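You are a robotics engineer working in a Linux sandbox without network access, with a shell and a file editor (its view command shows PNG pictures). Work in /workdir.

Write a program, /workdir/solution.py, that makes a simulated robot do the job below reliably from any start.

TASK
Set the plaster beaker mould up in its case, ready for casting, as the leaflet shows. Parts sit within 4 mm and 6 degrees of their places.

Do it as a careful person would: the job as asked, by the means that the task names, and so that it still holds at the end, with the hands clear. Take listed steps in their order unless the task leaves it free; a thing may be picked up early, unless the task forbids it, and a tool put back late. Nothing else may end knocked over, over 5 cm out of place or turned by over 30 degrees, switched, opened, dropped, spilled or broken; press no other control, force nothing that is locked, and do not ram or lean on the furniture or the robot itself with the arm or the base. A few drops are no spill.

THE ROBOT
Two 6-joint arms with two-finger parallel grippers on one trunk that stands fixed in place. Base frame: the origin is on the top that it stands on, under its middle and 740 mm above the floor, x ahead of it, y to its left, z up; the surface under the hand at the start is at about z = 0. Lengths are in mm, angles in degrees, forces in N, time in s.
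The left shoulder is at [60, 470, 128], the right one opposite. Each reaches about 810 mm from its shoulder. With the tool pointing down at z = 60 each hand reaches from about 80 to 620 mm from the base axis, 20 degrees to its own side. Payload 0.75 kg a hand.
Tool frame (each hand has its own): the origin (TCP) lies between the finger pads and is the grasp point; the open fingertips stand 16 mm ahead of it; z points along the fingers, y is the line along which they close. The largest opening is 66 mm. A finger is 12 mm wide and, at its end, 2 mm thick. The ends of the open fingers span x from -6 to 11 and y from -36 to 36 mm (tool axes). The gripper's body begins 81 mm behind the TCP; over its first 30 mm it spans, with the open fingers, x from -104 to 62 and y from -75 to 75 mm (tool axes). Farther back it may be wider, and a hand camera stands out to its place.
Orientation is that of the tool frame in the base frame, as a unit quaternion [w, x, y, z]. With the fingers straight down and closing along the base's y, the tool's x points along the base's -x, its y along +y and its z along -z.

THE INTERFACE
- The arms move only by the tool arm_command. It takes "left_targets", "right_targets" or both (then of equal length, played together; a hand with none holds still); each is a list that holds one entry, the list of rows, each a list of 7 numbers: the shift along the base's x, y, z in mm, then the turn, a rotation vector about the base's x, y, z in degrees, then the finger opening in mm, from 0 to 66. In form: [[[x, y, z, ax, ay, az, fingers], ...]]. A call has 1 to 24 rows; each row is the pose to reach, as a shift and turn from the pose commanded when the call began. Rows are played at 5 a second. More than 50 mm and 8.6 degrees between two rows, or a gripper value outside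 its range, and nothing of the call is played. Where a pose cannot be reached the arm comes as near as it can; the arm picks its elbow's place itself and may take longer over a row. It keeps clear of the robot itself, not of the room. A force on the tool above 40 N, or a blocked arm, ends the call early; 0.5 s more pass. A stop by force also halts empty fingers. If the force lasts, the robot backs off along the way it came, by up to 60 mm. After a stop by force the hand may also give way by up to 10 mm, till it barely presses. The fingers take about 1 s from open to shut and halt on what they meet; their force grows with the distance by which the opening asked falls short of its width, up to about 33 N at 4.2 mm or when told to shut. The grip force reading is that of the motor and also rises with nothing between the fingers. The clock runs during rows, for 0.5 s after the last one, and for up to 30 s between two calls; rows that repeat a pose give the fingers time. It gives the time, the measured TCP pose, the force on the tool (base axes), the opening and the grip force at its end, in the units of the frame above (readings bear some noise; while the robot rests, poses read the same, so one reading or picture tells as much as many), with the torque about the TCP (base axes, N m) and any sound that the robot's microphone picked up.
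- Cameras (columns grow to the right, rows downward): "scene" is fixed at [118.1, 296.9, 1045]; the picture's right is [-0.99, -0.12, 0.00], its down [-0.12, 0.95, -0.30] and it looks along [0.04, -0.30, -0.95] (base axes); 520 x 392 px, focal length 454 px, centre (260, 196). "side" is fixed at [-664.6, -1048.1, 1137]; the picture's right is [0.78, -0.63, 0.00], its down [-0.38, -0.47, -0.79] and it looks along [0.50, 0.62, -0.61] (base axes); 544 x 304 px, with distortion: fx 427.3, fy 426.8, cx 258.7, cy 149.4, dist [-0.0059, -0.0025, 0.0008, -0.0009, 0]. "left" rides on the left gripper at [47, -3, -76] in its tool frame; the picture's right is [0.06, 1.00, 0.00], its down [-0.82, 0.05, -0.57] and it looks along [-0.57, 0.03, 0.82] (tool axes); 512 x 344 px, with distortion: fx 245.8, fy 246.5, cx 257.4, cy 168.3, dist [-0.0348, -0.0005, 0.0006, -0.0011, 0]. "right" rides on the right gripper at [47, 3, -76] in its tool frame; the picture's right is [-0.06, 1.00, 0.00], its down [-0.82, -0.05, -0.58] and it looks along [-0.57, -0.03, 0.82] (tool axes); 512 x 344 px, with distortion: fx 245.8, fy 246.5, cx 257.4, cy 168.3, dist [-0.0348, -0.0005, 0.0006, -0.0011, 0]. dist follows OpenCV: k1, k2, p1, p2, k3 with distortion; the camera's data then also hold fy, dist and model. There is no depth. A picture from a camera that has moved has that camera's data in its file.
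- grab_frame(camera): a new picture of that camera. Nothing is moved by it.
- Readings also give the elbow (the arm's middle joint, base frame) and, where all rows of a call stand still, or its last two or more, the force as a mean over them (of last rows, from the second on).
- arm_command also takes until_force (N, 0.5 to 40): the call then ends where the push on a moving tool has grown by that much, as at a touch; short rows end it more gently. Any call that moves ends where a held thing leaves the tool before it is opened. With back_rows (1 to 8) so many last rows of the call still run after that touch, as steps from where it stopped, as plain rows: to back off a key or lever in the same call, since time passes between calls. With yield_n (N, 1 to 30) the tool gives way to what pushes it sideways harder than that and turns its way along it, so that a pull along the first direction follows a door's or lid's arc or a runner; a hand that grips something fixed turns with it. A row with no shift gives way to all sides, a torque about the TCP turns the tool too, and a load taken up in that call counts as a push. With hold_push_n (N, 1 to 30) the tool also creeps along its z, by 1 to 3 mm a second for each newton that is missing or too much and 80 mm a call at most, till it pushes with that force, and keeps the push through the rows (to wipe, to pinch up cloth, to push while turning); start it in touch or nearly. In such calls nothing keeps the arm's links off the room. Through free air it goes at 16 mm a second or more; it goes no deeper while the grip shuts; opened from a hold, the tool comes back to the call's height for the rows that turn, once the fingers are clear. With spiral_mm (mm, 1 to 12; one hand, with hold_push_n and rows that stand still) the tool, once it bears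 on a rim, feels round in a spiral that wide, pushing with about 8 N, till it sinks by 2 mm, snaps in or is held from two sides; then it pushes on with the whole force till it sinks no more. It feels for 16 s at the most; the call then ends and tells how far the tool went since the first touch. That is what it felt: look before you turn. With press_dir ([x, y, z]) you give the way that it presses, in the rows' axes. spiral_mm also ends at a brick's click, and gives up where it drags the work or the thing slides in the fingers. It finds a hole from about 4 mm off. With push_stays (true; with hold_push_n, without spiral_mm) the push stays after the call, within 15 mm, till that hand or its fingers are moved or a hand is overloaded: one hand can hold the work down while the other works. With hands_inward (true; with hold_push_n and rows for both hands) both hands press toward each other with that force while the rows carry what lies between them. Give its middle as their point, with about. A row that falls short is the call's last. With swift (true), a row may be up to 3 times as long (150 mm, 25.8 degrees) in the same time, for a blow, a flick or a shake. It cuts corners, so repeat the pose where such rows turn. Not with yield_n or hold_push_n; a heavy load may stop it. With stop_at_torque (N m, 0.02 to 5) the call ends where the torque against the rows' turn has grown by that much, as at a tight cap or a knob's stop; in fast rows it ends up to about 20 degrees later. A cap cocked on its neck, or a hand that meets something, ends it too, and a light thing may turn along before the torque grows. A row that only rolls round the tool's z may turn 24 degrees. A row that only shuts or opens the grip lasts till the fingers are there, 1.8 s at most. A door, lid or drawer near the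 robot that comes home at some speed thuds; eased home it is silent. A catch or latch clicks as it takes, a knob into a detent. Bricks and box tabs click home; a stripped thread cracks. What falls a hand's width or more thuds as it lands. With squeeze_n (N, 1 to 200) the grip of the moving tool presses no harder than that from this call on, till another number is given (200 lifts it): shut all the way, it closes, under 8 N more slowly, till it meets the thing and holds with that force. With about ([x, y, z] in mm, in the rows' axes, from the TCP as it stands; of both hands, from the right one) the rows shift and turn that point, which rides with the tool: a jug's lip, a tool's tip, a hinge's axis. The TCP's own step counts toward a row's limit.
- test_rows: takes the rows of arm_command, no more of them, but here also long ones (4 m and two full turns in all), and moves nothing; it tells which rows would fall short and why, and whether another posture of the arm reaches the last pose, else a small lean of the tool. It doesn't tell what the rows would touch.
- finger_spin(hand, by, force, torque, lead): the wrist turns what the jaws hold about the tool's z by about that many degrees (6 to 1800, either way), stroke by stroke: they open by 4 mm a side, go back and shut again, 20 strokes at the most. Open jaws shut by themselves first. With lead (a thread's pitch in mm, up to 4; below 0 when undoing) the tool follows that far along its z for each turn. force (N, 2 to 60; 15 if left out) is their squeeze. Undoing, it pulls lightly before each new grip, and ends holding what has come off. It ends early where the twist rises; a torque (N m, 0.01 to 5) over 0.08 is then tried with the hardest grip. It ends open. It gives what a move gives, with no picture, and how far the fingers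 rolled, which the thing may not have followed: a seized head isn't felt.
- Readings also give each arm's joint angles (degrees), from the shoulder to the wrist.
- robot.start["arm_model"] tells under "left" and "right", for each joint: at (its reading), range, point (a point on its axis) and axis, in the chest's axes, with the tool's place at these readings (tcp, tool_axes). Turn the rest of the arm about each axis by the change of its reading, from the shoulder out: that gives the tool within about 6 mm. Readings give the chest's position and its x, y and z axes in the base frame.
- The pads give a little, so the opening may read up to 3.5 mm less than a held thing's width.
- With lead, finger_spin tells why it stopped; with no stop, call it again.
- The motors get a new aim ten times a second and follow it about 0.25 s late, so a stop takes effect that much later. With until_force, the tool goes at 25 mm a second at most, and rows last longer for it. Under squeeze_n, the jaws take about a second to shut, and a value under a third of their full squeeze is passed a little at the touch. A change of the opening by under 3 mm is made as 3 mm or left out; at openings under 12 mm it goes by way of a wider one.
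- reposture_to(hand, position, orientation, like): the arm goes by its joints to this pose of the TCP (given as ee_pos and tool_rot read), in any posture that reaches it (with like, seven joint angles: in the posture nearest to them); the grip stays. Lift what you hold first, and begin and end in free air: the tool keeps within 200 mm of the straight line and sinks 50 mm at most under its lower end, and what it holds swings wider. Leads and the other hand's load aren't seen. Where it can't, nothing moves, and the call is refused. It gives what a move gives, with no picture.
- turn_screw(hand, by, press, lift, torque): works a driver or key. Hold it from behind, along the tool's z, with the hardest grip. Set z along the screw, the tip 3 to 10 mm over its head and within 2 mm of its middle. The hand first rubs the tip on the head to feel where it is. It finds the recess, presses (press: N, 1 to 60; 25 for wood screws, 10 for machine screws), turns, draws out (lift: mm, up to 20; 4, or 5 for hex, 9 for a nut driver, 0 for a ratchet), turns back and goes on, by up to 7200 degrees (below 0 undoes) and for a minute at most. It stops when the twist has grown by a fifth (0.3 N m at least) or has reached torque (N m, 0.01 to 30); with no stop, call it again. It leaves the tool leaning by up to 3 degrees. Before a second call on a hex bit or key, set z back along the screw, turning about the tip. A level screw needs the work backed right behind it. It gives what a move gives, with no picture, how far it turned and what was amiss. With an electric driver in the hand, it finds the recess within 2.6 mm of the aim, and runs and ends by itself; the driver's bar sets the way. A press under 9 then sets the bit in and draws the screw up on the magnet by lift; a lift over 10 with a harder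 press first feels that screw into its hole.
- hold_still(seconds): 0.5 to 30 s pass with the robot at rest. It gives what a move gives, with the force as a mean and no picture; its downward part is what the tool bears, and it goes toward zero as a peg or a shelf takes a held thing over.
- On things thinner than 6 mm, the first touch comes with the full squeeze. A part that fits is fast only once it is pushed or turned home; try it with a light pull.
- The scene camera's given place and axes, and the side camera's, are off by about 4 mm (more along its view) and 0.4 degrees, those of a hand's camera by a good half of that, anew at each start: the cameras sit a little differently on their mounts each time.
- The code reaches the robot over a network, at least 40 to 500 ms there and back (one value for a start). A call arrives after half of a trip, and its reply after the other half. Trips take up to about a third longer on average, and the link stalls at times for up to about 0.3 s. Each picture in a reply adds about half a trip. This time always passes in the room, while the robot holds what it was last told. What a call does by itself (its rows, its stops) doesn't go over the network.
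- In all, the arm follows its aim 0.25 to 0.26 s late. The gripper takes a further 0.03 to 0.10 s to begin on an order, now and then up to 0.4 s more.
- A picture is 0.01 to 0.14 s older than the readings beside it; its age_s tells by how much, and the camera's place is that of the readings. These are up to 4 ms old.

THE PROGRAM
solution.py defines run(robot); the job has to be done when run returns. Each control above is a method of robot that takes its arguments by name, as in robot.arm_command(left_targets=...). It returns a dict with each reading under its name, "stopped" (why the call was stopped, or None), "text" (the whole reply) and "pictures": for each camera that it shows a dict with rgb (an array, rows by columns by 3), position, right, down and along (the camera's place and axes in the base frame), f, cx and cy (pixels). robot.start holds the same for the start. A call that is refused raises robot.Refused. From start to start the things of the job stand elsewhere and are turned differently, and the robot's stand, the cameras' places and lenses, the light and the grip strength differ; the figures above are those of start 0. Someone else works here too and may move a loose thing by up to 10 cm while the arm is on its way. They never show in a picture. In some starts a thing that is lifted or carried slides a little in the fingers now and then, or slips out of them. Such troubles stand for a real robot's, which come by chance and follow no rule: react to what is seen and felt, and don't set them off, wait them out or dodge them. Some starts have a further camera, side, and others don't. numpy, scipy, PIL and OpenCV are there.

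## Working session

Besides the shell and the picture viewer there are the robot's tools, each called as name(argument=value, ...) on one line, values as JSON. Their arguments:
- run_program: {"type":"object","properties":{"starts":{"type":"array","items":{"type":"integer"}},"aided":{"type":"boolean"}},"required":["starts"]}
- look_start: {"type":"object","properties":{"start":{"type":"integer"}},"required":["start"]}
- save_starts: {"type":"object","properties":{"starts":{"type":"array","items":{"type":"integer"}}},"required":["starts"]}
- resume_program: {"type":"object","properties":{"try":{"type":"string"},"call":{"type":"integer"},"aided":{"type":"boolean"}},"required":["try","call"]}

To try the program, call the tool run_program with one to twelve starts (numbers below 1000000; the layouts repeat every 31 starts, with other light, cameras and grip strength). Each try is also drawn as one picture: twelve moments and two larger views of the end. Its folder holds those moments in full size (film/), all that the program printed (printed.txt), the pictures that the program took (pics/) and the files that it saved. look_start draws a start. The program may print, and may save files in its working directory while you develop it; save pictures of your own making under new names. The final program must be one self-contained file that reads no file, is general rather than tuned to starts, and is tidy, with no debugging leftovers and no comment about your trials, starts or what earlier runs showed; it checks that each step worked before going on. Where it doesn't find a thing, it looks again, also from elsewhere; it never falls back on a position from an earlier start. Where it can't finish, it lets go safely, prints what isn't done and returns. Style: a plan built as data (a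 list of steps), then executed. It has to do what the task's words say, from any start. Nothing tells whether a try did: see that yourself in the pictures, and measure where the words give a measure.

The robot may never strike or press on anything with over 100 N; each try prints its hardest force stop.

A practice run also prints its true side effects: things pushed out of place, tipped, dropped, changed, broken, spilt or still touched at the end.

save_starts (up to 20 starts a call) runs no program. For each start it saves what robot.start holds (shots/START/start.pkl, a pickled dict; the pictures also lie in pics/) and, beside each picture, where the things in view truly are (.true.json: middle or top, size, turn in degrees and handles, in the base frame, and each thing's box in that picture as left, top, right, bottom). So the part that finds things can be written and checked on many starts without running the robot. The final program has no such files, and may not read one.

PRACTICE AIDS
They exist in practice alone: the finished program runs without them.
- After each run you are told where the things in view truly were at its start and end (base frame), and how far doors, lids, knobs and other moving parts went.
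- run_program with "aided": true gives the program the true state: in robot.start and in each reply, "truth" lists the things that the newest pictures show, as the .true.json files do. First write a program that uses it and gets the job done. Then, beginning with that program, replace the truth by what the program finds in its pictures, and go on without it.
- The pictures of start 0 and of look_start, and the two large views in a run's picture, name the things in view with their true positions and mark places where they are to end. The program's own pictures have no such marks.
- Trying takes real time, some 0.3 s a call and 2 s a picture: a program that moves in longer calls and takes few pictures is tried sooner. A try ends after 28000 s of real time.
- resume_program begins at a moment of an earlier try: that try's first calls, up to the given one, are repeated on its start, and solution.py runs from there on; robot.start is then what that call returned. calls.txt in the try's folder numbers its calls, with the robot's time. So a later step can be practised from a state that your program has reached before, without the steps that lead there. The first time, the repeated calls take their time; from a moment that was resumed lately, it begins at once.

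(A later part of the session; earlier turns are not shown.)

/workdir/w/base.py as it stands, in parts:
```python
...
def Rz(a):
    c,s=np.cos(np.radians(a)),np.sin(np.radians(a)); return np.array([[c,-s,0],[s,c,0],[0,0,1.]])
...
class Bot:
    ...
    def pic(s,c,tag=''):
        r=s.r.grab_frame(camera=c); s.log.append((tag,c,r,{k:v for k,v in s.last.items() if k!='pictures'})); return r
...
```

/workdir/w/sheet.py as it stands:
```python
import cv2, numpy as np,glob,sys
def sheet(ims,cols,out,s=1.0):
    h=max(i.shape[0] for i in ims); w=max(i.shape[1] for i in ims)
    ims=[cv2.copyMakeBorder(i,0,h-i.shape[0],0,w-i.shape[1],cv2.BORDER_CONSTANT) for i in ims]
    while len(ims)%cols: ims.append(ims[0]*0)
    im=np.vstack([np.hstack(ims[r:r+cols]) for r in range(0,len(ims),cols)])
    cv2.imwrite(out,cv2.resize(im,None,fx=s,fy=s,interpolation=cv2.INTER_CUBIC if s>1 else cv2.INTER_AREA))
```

View /workdir/w/a.png

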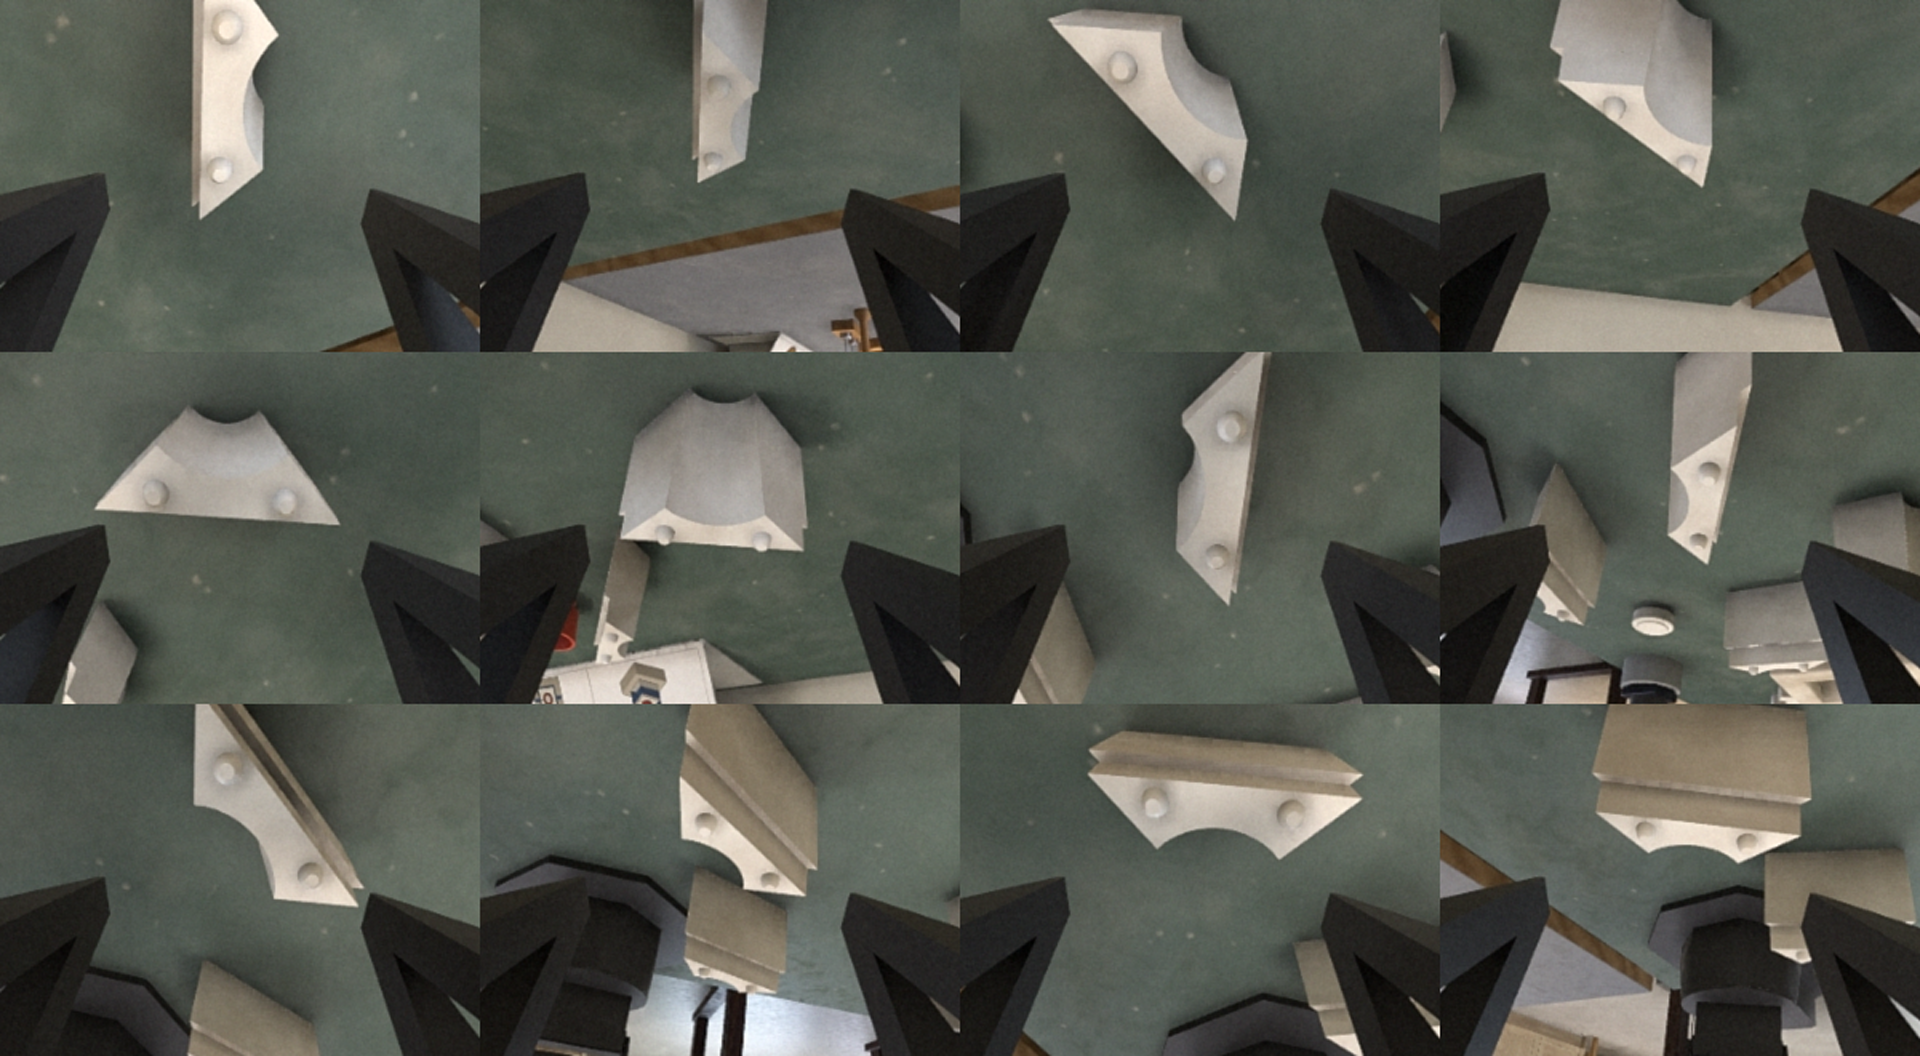

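View /workdir/w/b.png

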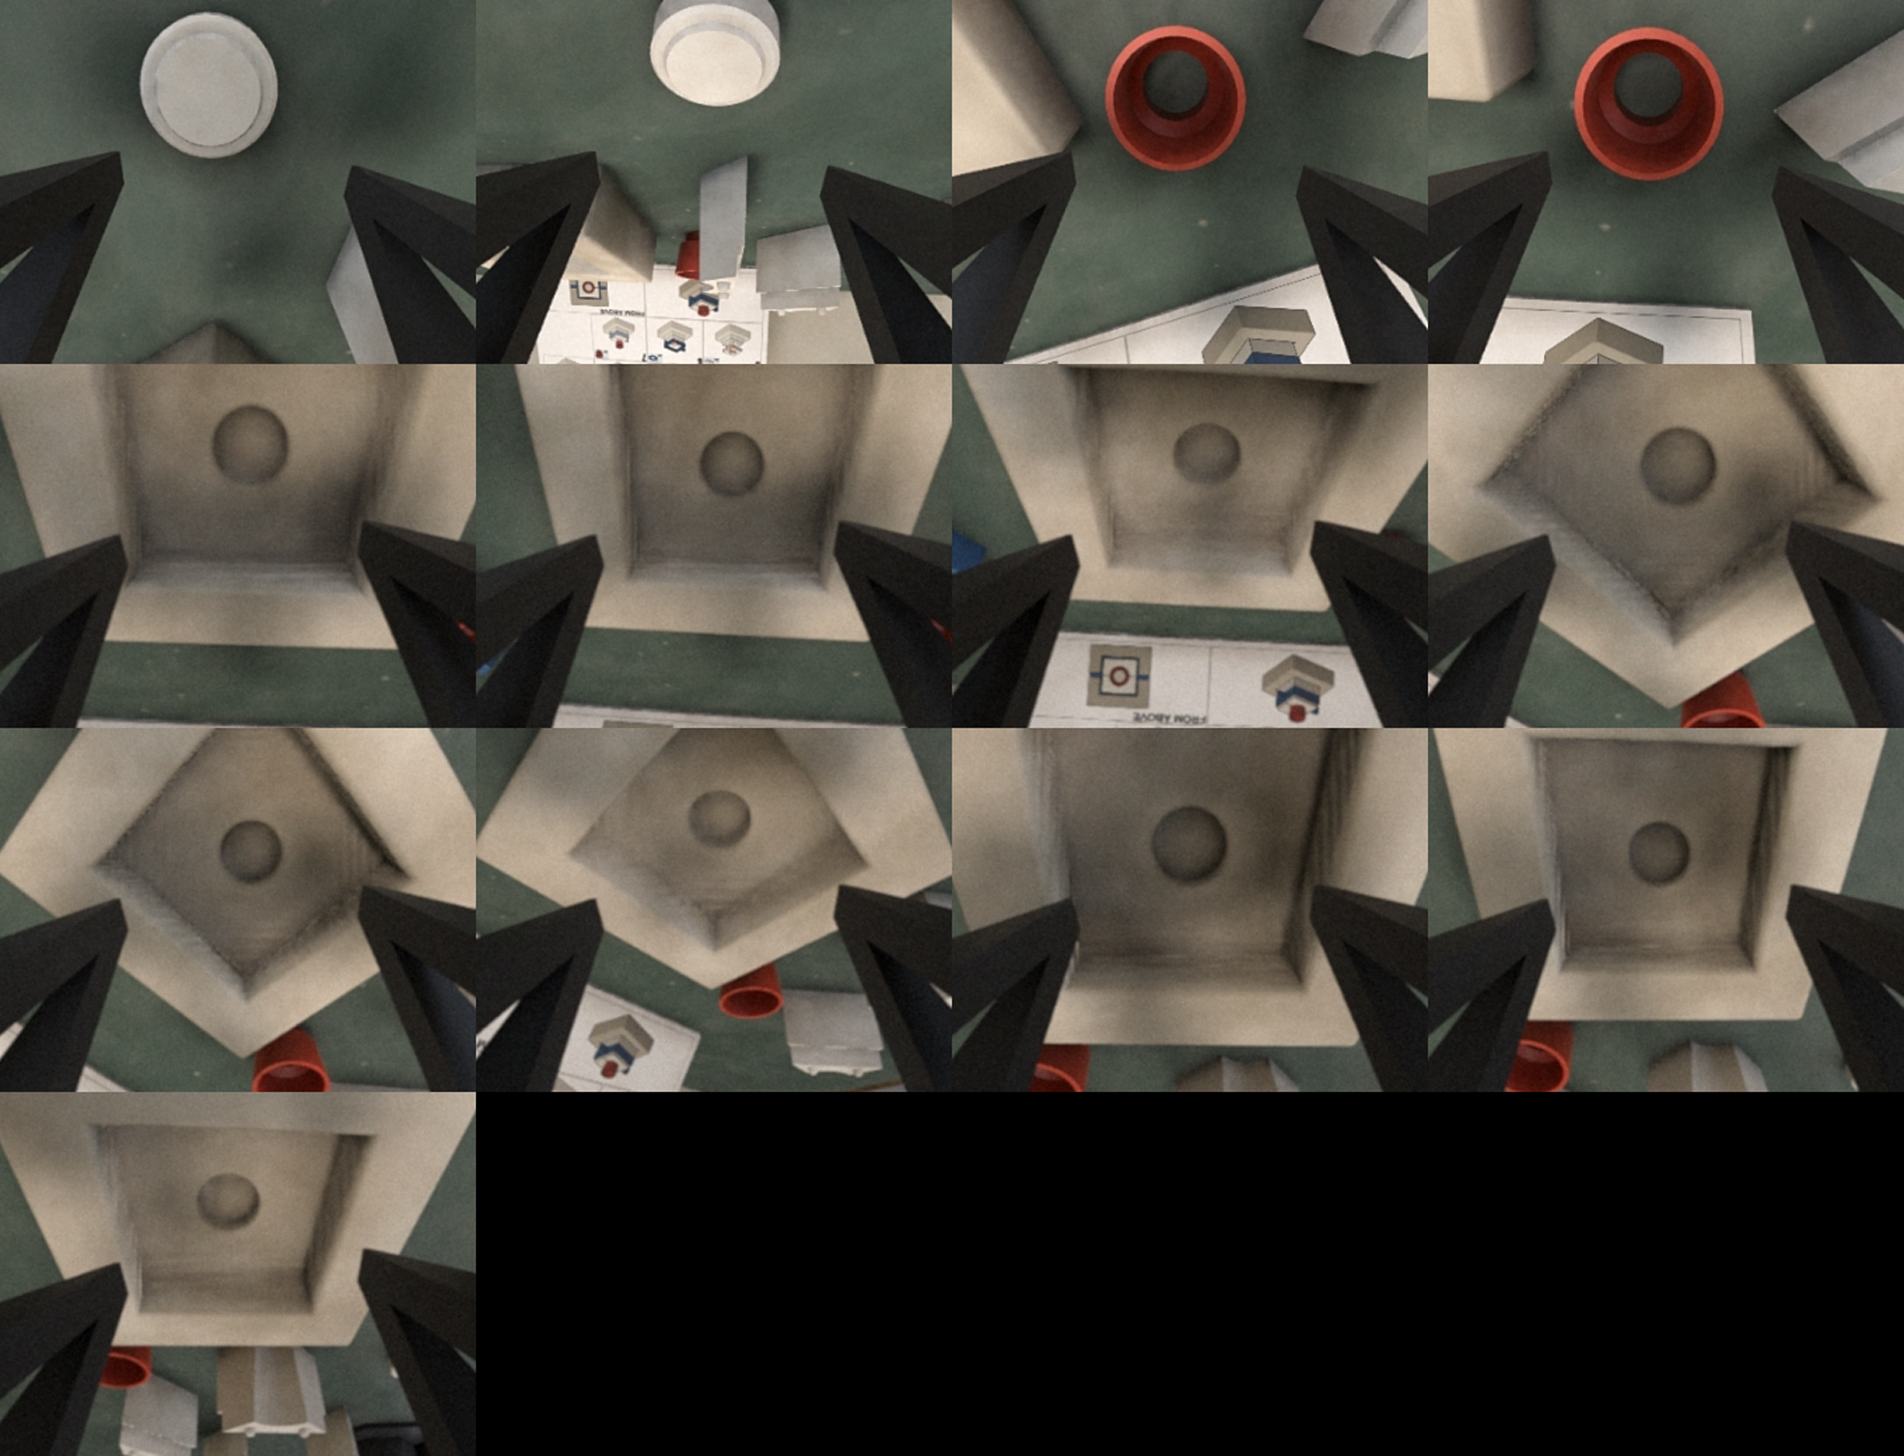

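View /workdir/w/c.png

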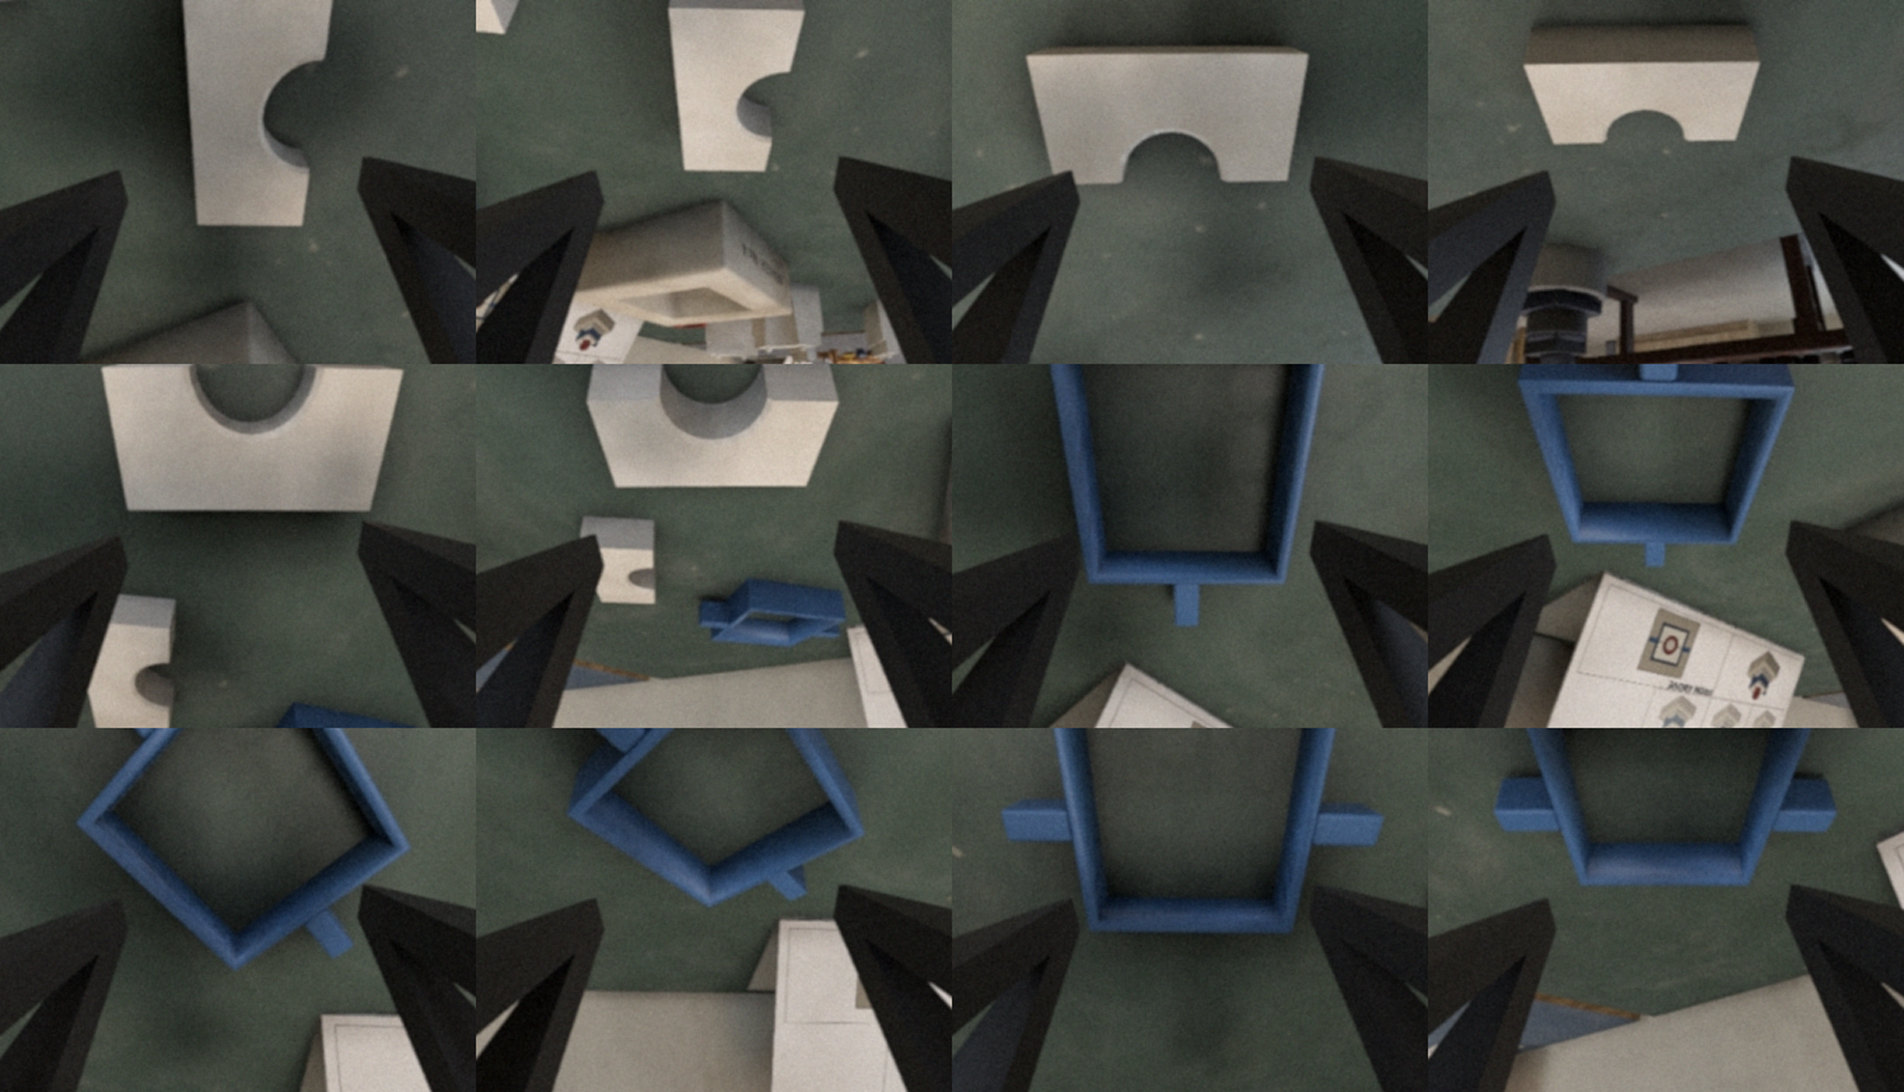

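```bash
cd /workdir; python3 -c "
exec(open('w/sheet.py').read())
import pickle
log,ml=pickle.load(open('runs/006_start20/log.pkl','rb'))
ims=[r['pictures'][c]['rgb'][...,::-1] for t,c,r,l in log]
sheet([ims[5][10:130,170:330],ims[11][0:120,180:340],ims[3][0:120,160:320],ims[7][20:140,170:330],ims[13][0:120,180:340],ims[13][120:240,180:340]],3,'w/a.png',4)
"; ls -la --time-style=full-iso runs/006_start20/ runs/006_start20/pics | head -30
```

```text
runs/006_start20/:
total 21488
drwxr-xr-x 4 agent agent     4096 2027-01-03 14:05:38.524224427 +0000 .
drwxr-xr-x 6 agent agent     4096 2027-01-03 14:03:27.484230312 +0000 ..
-rw-r--r-- 1 agent agent     3491 1970-01-01 00:00:00.000000000 +0000 calls.txt
drwxr-xr-x 2 agent agent     4096 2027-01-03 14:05:38.512224428 +0000 film
-rw-r--r-- 1 agent agent  1260084 1970-01-01 00:00:00.000000000 +0000 film.png
-rw-r--r-- 1 agent agent 20710731 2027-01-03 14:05:32.808224684 +0000 log.pkl
drwxr-xr-x 2 agent agent     4096 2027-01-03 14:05:32.775469986 +0000 pics
-rw-r--r-- 1 agent agent        0 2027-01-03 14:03:27.773777284 +0000 printed.txt
-rw-r--r-- 1 agent agent     5282 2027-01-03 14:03:27.491550701 +0000 solution.py

runs/006_start20/pics:
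total 11000
drwxr-xr-x 2 agent agent   4096 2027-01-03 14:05:32.775469986 +0000 .
drwxr-xr-x 4 agent agent   4096 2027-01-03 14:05:38.524224427 +0000 ..
-rw-r--r-- 1 agent agent    274 1970-01-01 00:00:00.000000000 +0000 000_left.json
-rw-r--r-- 1 agent agent 258767 1970-01-01 00:00:00.000000000 +0000 000_left.png
-rw-r--r-- 1 agent agent    275 1970-01-01 00:00:00.000000000 +0000 000_right.json
-rw-r--r-- 1 agent agent 270623 1970-01-01 00:00:00.000000000 +0000 000_right.png
-rw-r--r-- 1 agent agent    194 1970-01-01 00:00:00.000000000 +0000 000_scene.json
-rw-r--r-- 1 agent agent 264085 1970-01-01 00:00:00.000000000 +0000 000_scene.png
-rw-r--r-- 1 agent agent    277 1970-01-01 00:00:00.000000000 +0000 000_side.json
-rw-r--r-- 1 agent agent 215363 1970-01-01 00:00:00.000000000 +0000 000_side.png
-rw-r--r-- 1 agent agent    274 1970-01-01 00:00:00.000000000 +0000 006_left.json
-rw-r--r-- 1 agent agent 251564 1970-01-01 00:00:00.000000000 +0000 006_left.png
-rw-r--r-- 1 agent agent    275 1970-01-01 00:00:00.000000000 +0000 011_left.json
-rw-r--r-- 1 agent agent 253701 1970-01-01 00:00:00.000000000 +0000 011_left.png
-rw-r--r-- 1 agent agent    275 1970-01-01 00:00:00.000000000 +0000 015_left.json
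-rw-r--r-- 1 agent agent 251714 1970-01-01 00:00:00.000000000 +0000 015_left.png
```

View /workdir/w/a.png

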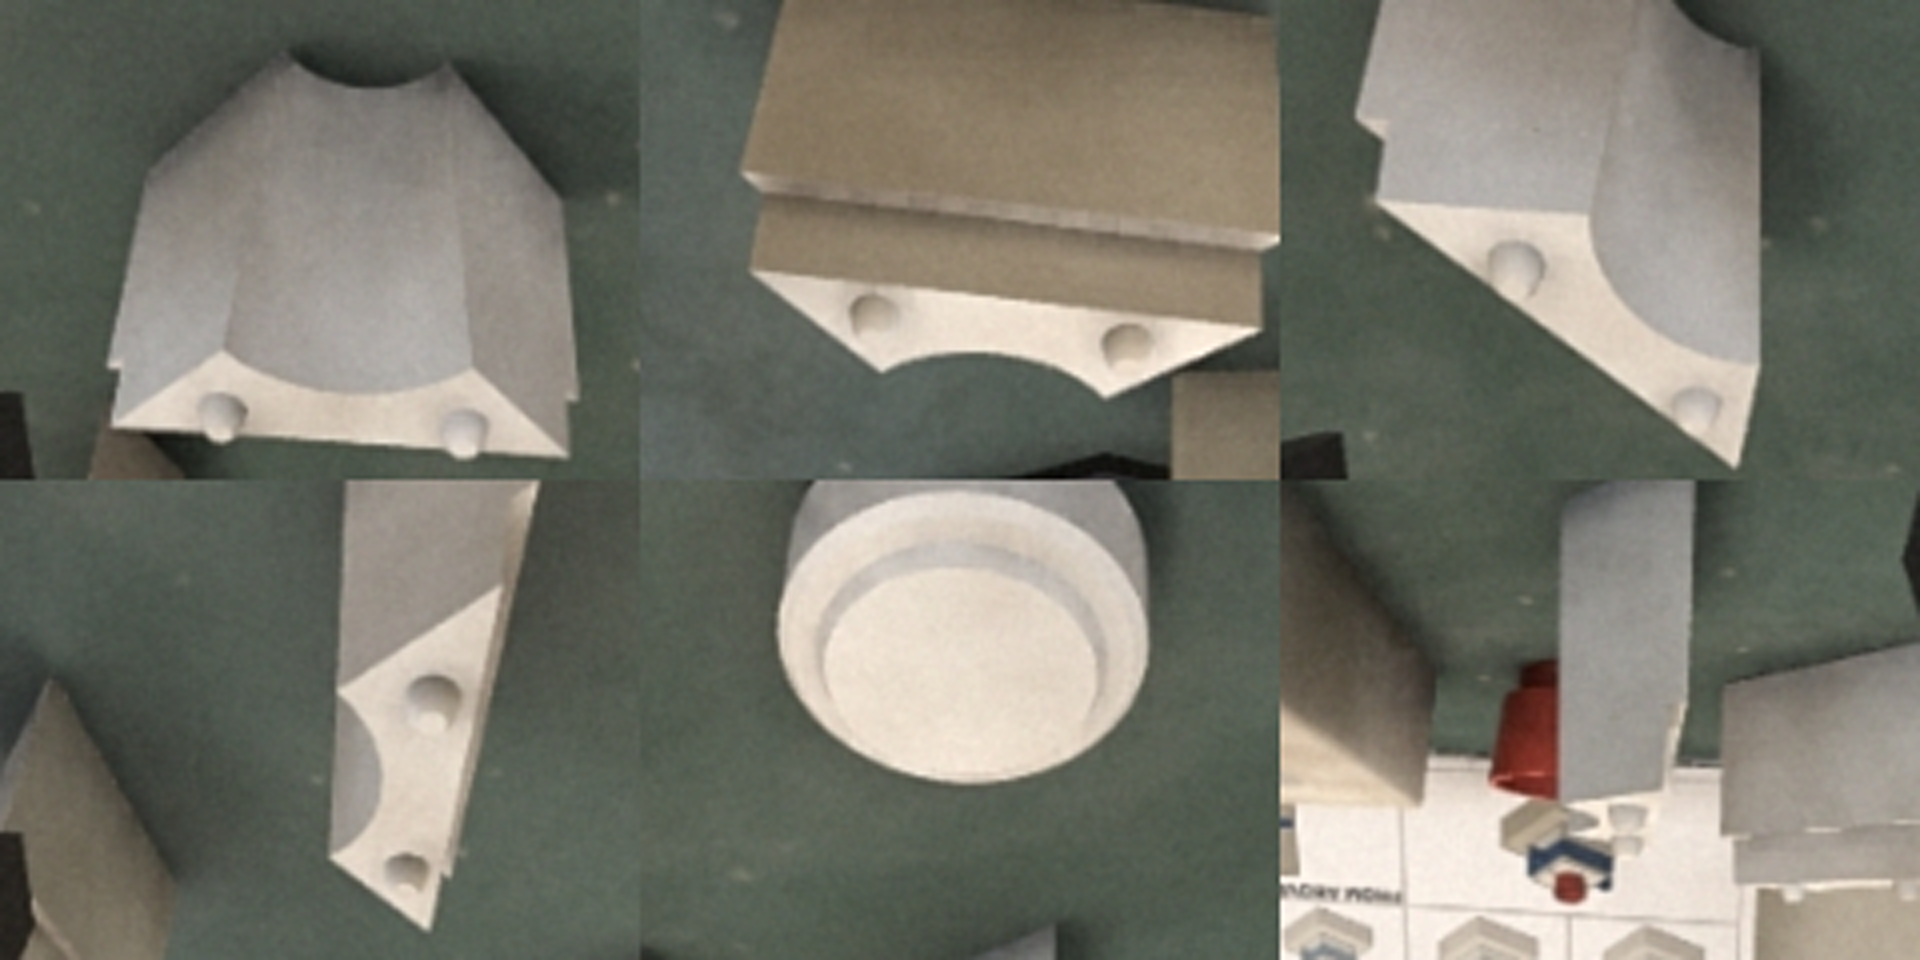

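```bash
cd /workdir; cat > w/vis.py <<'E'
exec(open('/workdir/w/base.py').read())
exec(open('/workdir/w/sheet.py').read())
from scipy import ndimage as ndi
def T_(R=np.eye(3),p=(0,0,0)):
    T=np.eye(4); T[:3,:3]=R; T[:3,3]=p; return T
def inv(T): return T_(T[:3,:3].T,-T[:3,:3].T@T[:3,3])
def ap(T,P): return np.asarray(P)@T[:3,:3].T+T[:3,3]
def rv2R(v): return cv2.Rodrigues(np.radians(np.asarray(v,float)))[0]
def R2rv(R): return np.degrees(Rot.from_matrix(R).as_rotvec())
def twist(x): return T_(rv2R(x[3:]),x[:3])
def planar(x,y,a,z=0): return T_(Rz(a),(x,y,z))
class Mesh:
    def __init__(s,*lofts):
        V=[];F=[];n0=0
        for rings,cap in lofts:
            rings=np.asarray(rings,float); m,n=rings.shape[:2]; idx=n0+np.arange(m*n).reshape(m,n); n0+=m*n
            V.append(rings.reshape(-1,3))
            quads=[(idx[i%m,k],idx[i%m,(k+1)%n],idx[(i+1)%m,(k+1)%n],idx[(i+1)%m,k]) for i in range(m-1 if cap else m) for k in range(n)]
            if cap:
                for k in range(n//2-1):
                    quads+=[(idx[-1,k],idx[-1,k+1],idx[-1,n-2-k],idx[-1,n-1-k]),(idx[0,n-1-k],idx[0,n-2-k],idx[0,k+1],idx[0,k])]
            F+=quads
        s.V=V=np.vstack(V); s.Q=Q=np.array(F)
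        N=np.cross(V[Q[:,2]]-V[Q[:,0]],V[Q[:,3]]-V[Q[:,1]]); s.N=N/np.maximum(np.linalg.norm(N,axis=1),1e-9)[:,None]
        s.tri=np.vstack([Q[:,[0,1,2]],Q[:,[0,2,3]]])
        d={}
        for f,q in enumerate(F):
            for k in range(4): d.setdefault(tuple(sorted((q[k],q[(k+1)%4]))),[]).append(f)
        E=np.array([(*k,*v) for k,v in d.items() if len(v)==2])
        c=(s.N[E[:,2]]*s.N[E[:,3]]).sum(1); s.E=E[c<0.9999]; s.sharp=c[c<0.9999]<0.8
def ring(xy,z): return np.c_[xy,np.full(len(xy),z)]
def circle(r,n=32,c=(0,0)): a=np.arange(n)*2*np.pi/n; return np.c_[np.cos(a),np.sin(a)]*r+c
def rect(a,b,c=(0,0)): return np.array([[a,-b],[a,b],[-a,b],[-a,-b]])+c
def rsq(a,r,n=32):
    k=n//4; out=[]
    for i in range(4):
        t=np.radians(90*i+np.linspace(0,90,k)); c=np.array([[1,1],[-1,1],[-1,-1],[1,-1]][i])*(a-r)
        out.append(c+r*np.c_[np.cos(t),np.sin(t)])
    return np.vstack(out)
def lathe(prof,n=32,c=(0,0)): return [ring(circle(r,n,c),z) for r,z in prof]
def side(a=51.5,b=47.5,h1=68,h2=84,r0=26,r1=30,kx=25,ky=38,kr0=5.5,kr1=3,kh=7,g=0.):
    def sec(a,r,z):
        t=np.radians(np.linspace(-45,-135,9)); I=np.c_[np.cos(t),np.sin(t)]*r; I[:,0]*=1-g/(r*.707)
        return ring(np.vstack([np.c_[np.linspace(-a+g,a-g,9),np.full(9,-a)],I]),z)
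    rm=r0+(r1-r0)*h1/h2
    return Mesh(([sec(a,r0,0),sec(a,rm,h1),sec(b,rm+1e-3,h1),sec(b,r1,h2)],1),*[(lathe([(kr0,h2-.01),(kr1,h2+kh)],12,(x,-ky)),1) for x in(-kx,kx)])
def collar(a=47.5,w=47.5,h=24,r0=19,r1=20,g=0.):
    def sec(r,z):
        t=np.radians(np.linspace(0,-180,17)); I=np.vstack([[a,-g],np.c_[np.cos(t)*r,np.sin(t)*(r-g)-g],[-a,-g]])
        O=np.c_[np.r_[-a,np.linspace(-r,r,17),a],np.full(19,-w)]
        return ring(np.vstack([O,I]),z)
    return Mesh(([sec(r0,0),sec(r1,h)],1))
def foot(r=25,rp=17,hp=7,h1=22,r2=20.5,r3=19,h=26):
    return Mesh((lathe([(rp,0),(rp,hp),(r,hp),(r,h1),(r2,h1),(r3,h)]),1))
def cup(R=28.5,R1=26,rs=18.5,rs0=18,hs=16,h=50,ri=25,rb=15.5,ri1=22.5,hi1=22,hi0=16):
    return Mesh((lathe([(rs0,0),(rs,hs),(R1,hs),(R,h),(ri,h),(ri1,hi1),(rb,hi0),(rb,0)]),0))
def band(a=54,b=48,h=32,L=84,t=6,z0=6,z1=30):
    return Mesh(([ring(rect(a,a),0),ring(rect(a,a),h),ring(rect(b,b),h),ring(rect(b,b),0)],0),*[([ring(rect((L-a)/2,t,(k*(L+a)/2,0)),z) for z in(z0,z1)],1) for k in(-1,1)])
def case(a=88,h=62,p1=56,p0=52.5,hc=54,hf=16,rr=19,rr0=18,hr=8,rc=3,a0=88):
    t=np.radians((np.arange(32)+.5)*360/32); cir=np.c_[np.cos(t),np.sin(t)]
    return Mesh(([ring(rsq(a0,rc),0),ring(rsq(a,rc),h),ring(rsq(p1,.01),h),ring(rsq(p0,.01),hc),ring(rsq(p0,.01),hf),ring(cir*rr,hf),ring(cir*rr0,hr)],1))
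class View:
    def __init__(s,pic):
        s.T=T_(Rot.from_matrix(np.array([pic['right'],pic['down'],pic['along']]).T).as_matrix(),pic['position'])
        s.f=np.array([pic['f'],pic.get('fy',pic['f'])]); s.c=np.array([pic['cx'],pic['cy']])-.5
        rgb=np.ascontiguousarray(pic['rgb'],np.float32); s.h,s.w=rgb.shape[:2]; s.valid=np.ones((s.h,s.w),bool)
        if 'dist' in pic:
            K=np.array([[s.f[0],0,s.c[0]],[0,s.f[1],s.c[1]],[0,0,1]])
            mx,my=cv2.initUndistortRectifyMap(K,np.array(pic['dist'],float),None,K,(s.w,s.h),cv2.CV_32FC1)
            rgb=cv2.remap(rgb,mx,my,cv2.INTER_CUBIC,borderMode=cv2.BORDER_REPLICATE)
        s.rgb=np.clip(rgb,0,255); s.sm=cv2.GaussianBlur(s.rgb,(0,0),.7)
    def px(s,P): return P[...,:2]/np.maximum(P[...,2:],1)*s.f+s.c
def hidden(P,items,tol=1.0):
    """P in camera frame; items: (mesh, camera<-object)"""
    out=np.zeros(len(P),bool); u=P[:,:2]/P[:,2:]
    for m,T in items:
        V=ap(T,m.V); t=V[m.tri]; n=np.cross(t[:,1]-t[:,0],t[:,2]-t[:,0]); d=(n*t[:,0]).sum(1)
        k=(d<-1e-6)&(t[:,:,2].min(1)>5)
        if not k.any(): continue
        t,n,d=t[k],n[k],d[k]; q=t[:,:,:2]/t[:,:,2:]
        sel=np.flatnonzero(~out&(u>=q.min((0,1))).all(1)&(u<=q.max((0,1))).all(1))
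        if not len(sel): continue
        U=np.c_[u[sel],np.ones(len(sel))]
        ins=np.ones((len(sel),len(t)),bool)
        for i in range(3): ins&=U@np.cross(t[:,i],t[:,(i+1)%3]).T<=0
        z=d/np.minimum(U@n.T,-1e-9)
        out[sel]=(ins&(z<P[sel,2:]-tol)).any(1)
    return out
def samples(m,T,view,gap=3.):
    """edge idx, fraction, silhouette flag"""
    V=ap(T,m.V); front=(m.N@T[:3,:3].T*V[m.Q[:,0]]).sum(1)<0
    a,b=front[m.E[:,2]],front[m.E[:,3]]
    k=np.flatnonzero(((a!=b)|(m.sharp&a))&(V[m.E[:,0],2]>10)&(V[m.E[:,1],2]>10))
    L=np.minimum(np.linalg.norm(view.px(V[m.E[k,0]])-view.px(V[m.E[k,1]]),axis=1),900)/gap
    cum=np.r_[0,np.cumsum(L)]; at=np.arange(.5,cum[-1],1.); i=np.searchsorted(cum,at)-1
    return k[i],(at-cum[i])/L[i],(a!=b)[k[i]]
def epts(m,e,t):
    A,B=m.V[m.E[e,0]],m.V[m.E[e,1]]; D=B-A
    return A+D*t[:,None],D/np.maximum(np.linalg.norm(D,axis=1),1e-9)[:,None]
def measure(view,u,n,reach):
    """offset along n of the best edge and its strength"""
    s=np.arange(-reach-1,reach+1.01,.5); t=np.c_[-n[:,1],n[:,0]]
    prof=0
    for k in(-1.2,0,1.2):
        g=(u[:,None]+n[:,None]*s[None,:,None]+t[:,None]*k).astype(np.float32)
        prof=prof+cv2.remap(view.sm,g[...,0],g[...,1],cv2.INTER_LINEAR,borderMode=cv2.BORDER_REPLICATE)/3
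    G=np.linalg.norm(prof[:,2:]-prof[:,:-2],axis=2)/1.73; s=s[1:-1]
    peak=(G[:,1:-1]>=G[:,:-2])&(G[:,1:-1]>G[:,2:])
    sc=peak*np.sqrt(G[:,1:-1])*np.exp(-.5*(s[1:-1]/(.6*reach))**2); j=sc.argmax(1)+1; i=np.arange(len(u))
    a,b,c=G[i,j-1],G[i,j],G[i,j+1]
    return s[j]+.25*np.clip((a-c)/np.minimum(a-2*b+c,-1e-6),-1,1),b*(sc.max(1)>0)
def dark(view):
    g=cv2.GaussianBlur(view.rgb,(0,0),1.2); d=(g.max(2)<48)
    n,l=cv2.connectedComponents(d.astype(np.uint8)); keep=[k for k in set(l[-60:].ravel()) if k]
    return cv2.dilate(np.isin(l,keep).astype(np.uint8),np.ones((9,9)))>0
def collect(view,items,reach,mask=None,which=None):
    out=[]
    for i,(m,T) in enumerate(items):
        if which is not None and i not in which: continue
        e,t,sil=samples(m,T,view)
        if not len(e): continue
        P,D=epts(m,e,t); Pc=ap(T,P); u=view.px(Pc); d=view.px(ap(T,P+D*.1))-u; d/=np.maximum(np.linalg.norm(d,axis=1),1e-9)[:,None]
        k=(u>3).all(1)&(u<[view.w-4,view.h-4]).all(1)
        if mask is not None: k[k]=~mask[u[k,1].round().astype(int),u[k,0].round().astype(int)]
        if k.any(): k[k]=~hidden(Pc[k],items)
        if not k.any(): continue
        n=np.c_[d[k,1],-d[k,0]]; off,g=measure(view,u[k],n,reach)
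        out.append(dict(i=i,e=e[k],t=t[k],P=P[k],n=n,u=u[k],m=u[k]+n*off[:,None],g=g,sil=sil[k],off=off))
    return out
def draw(view,items,s=3,mask=None,col=(0,0,255)):
    im=cv2.resize(view.rgb[...,::-1].astype(np.uint8),None,fx=s,fy=s,interpolation=cv2.INTER_CUBIC)
    for o in collect(view,items,2,mask):
        for u in o['u']: cv2.circle(im,tuple(((u+.5)*s-.5).round().astype(int).tolist()),1,col,-1)
    return im
MODELS={'side piece':side,'collar half':collar,'foot piece':foot,'filling cup':cup,'mould band':band,'mould case':case}
def truth_pose(t):
    off={'side piece':35.,'collar half':23.75}.get(t['name'],0)
    return planar(*t['centre'][:2],t['yaw'])@T_(p=(0,off,0))
E
cat > w/t2.py <<'E'
exec(open('w/vis.py').read())
log,ml=pickle.load(open('runs/006_start20/log.pkl','rb'))
import json
tr=json.load(open('shots/20/pics/000_scene.true.json'))['things']
tr={tuple(t['centre']):t for _,c,r,l in log for t in r['truth']}.values()
M={k:f() for k,f in MODELS.items()}
ims=[]
for i in (0,4,7,13,17,21,26,32,37):
    t,c,r,l=log[i]; v=View(r['pictures'][c])
    items=[(M[t['name']],inv(v.T)@truth_pose(t)) for t in tr if t['name'] in M]
    ims.append(draw(v,items,2))
sheet(ims,3,'w/a.png',.65)
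E
python3 w/t2.py
```

```text
(no output)
```

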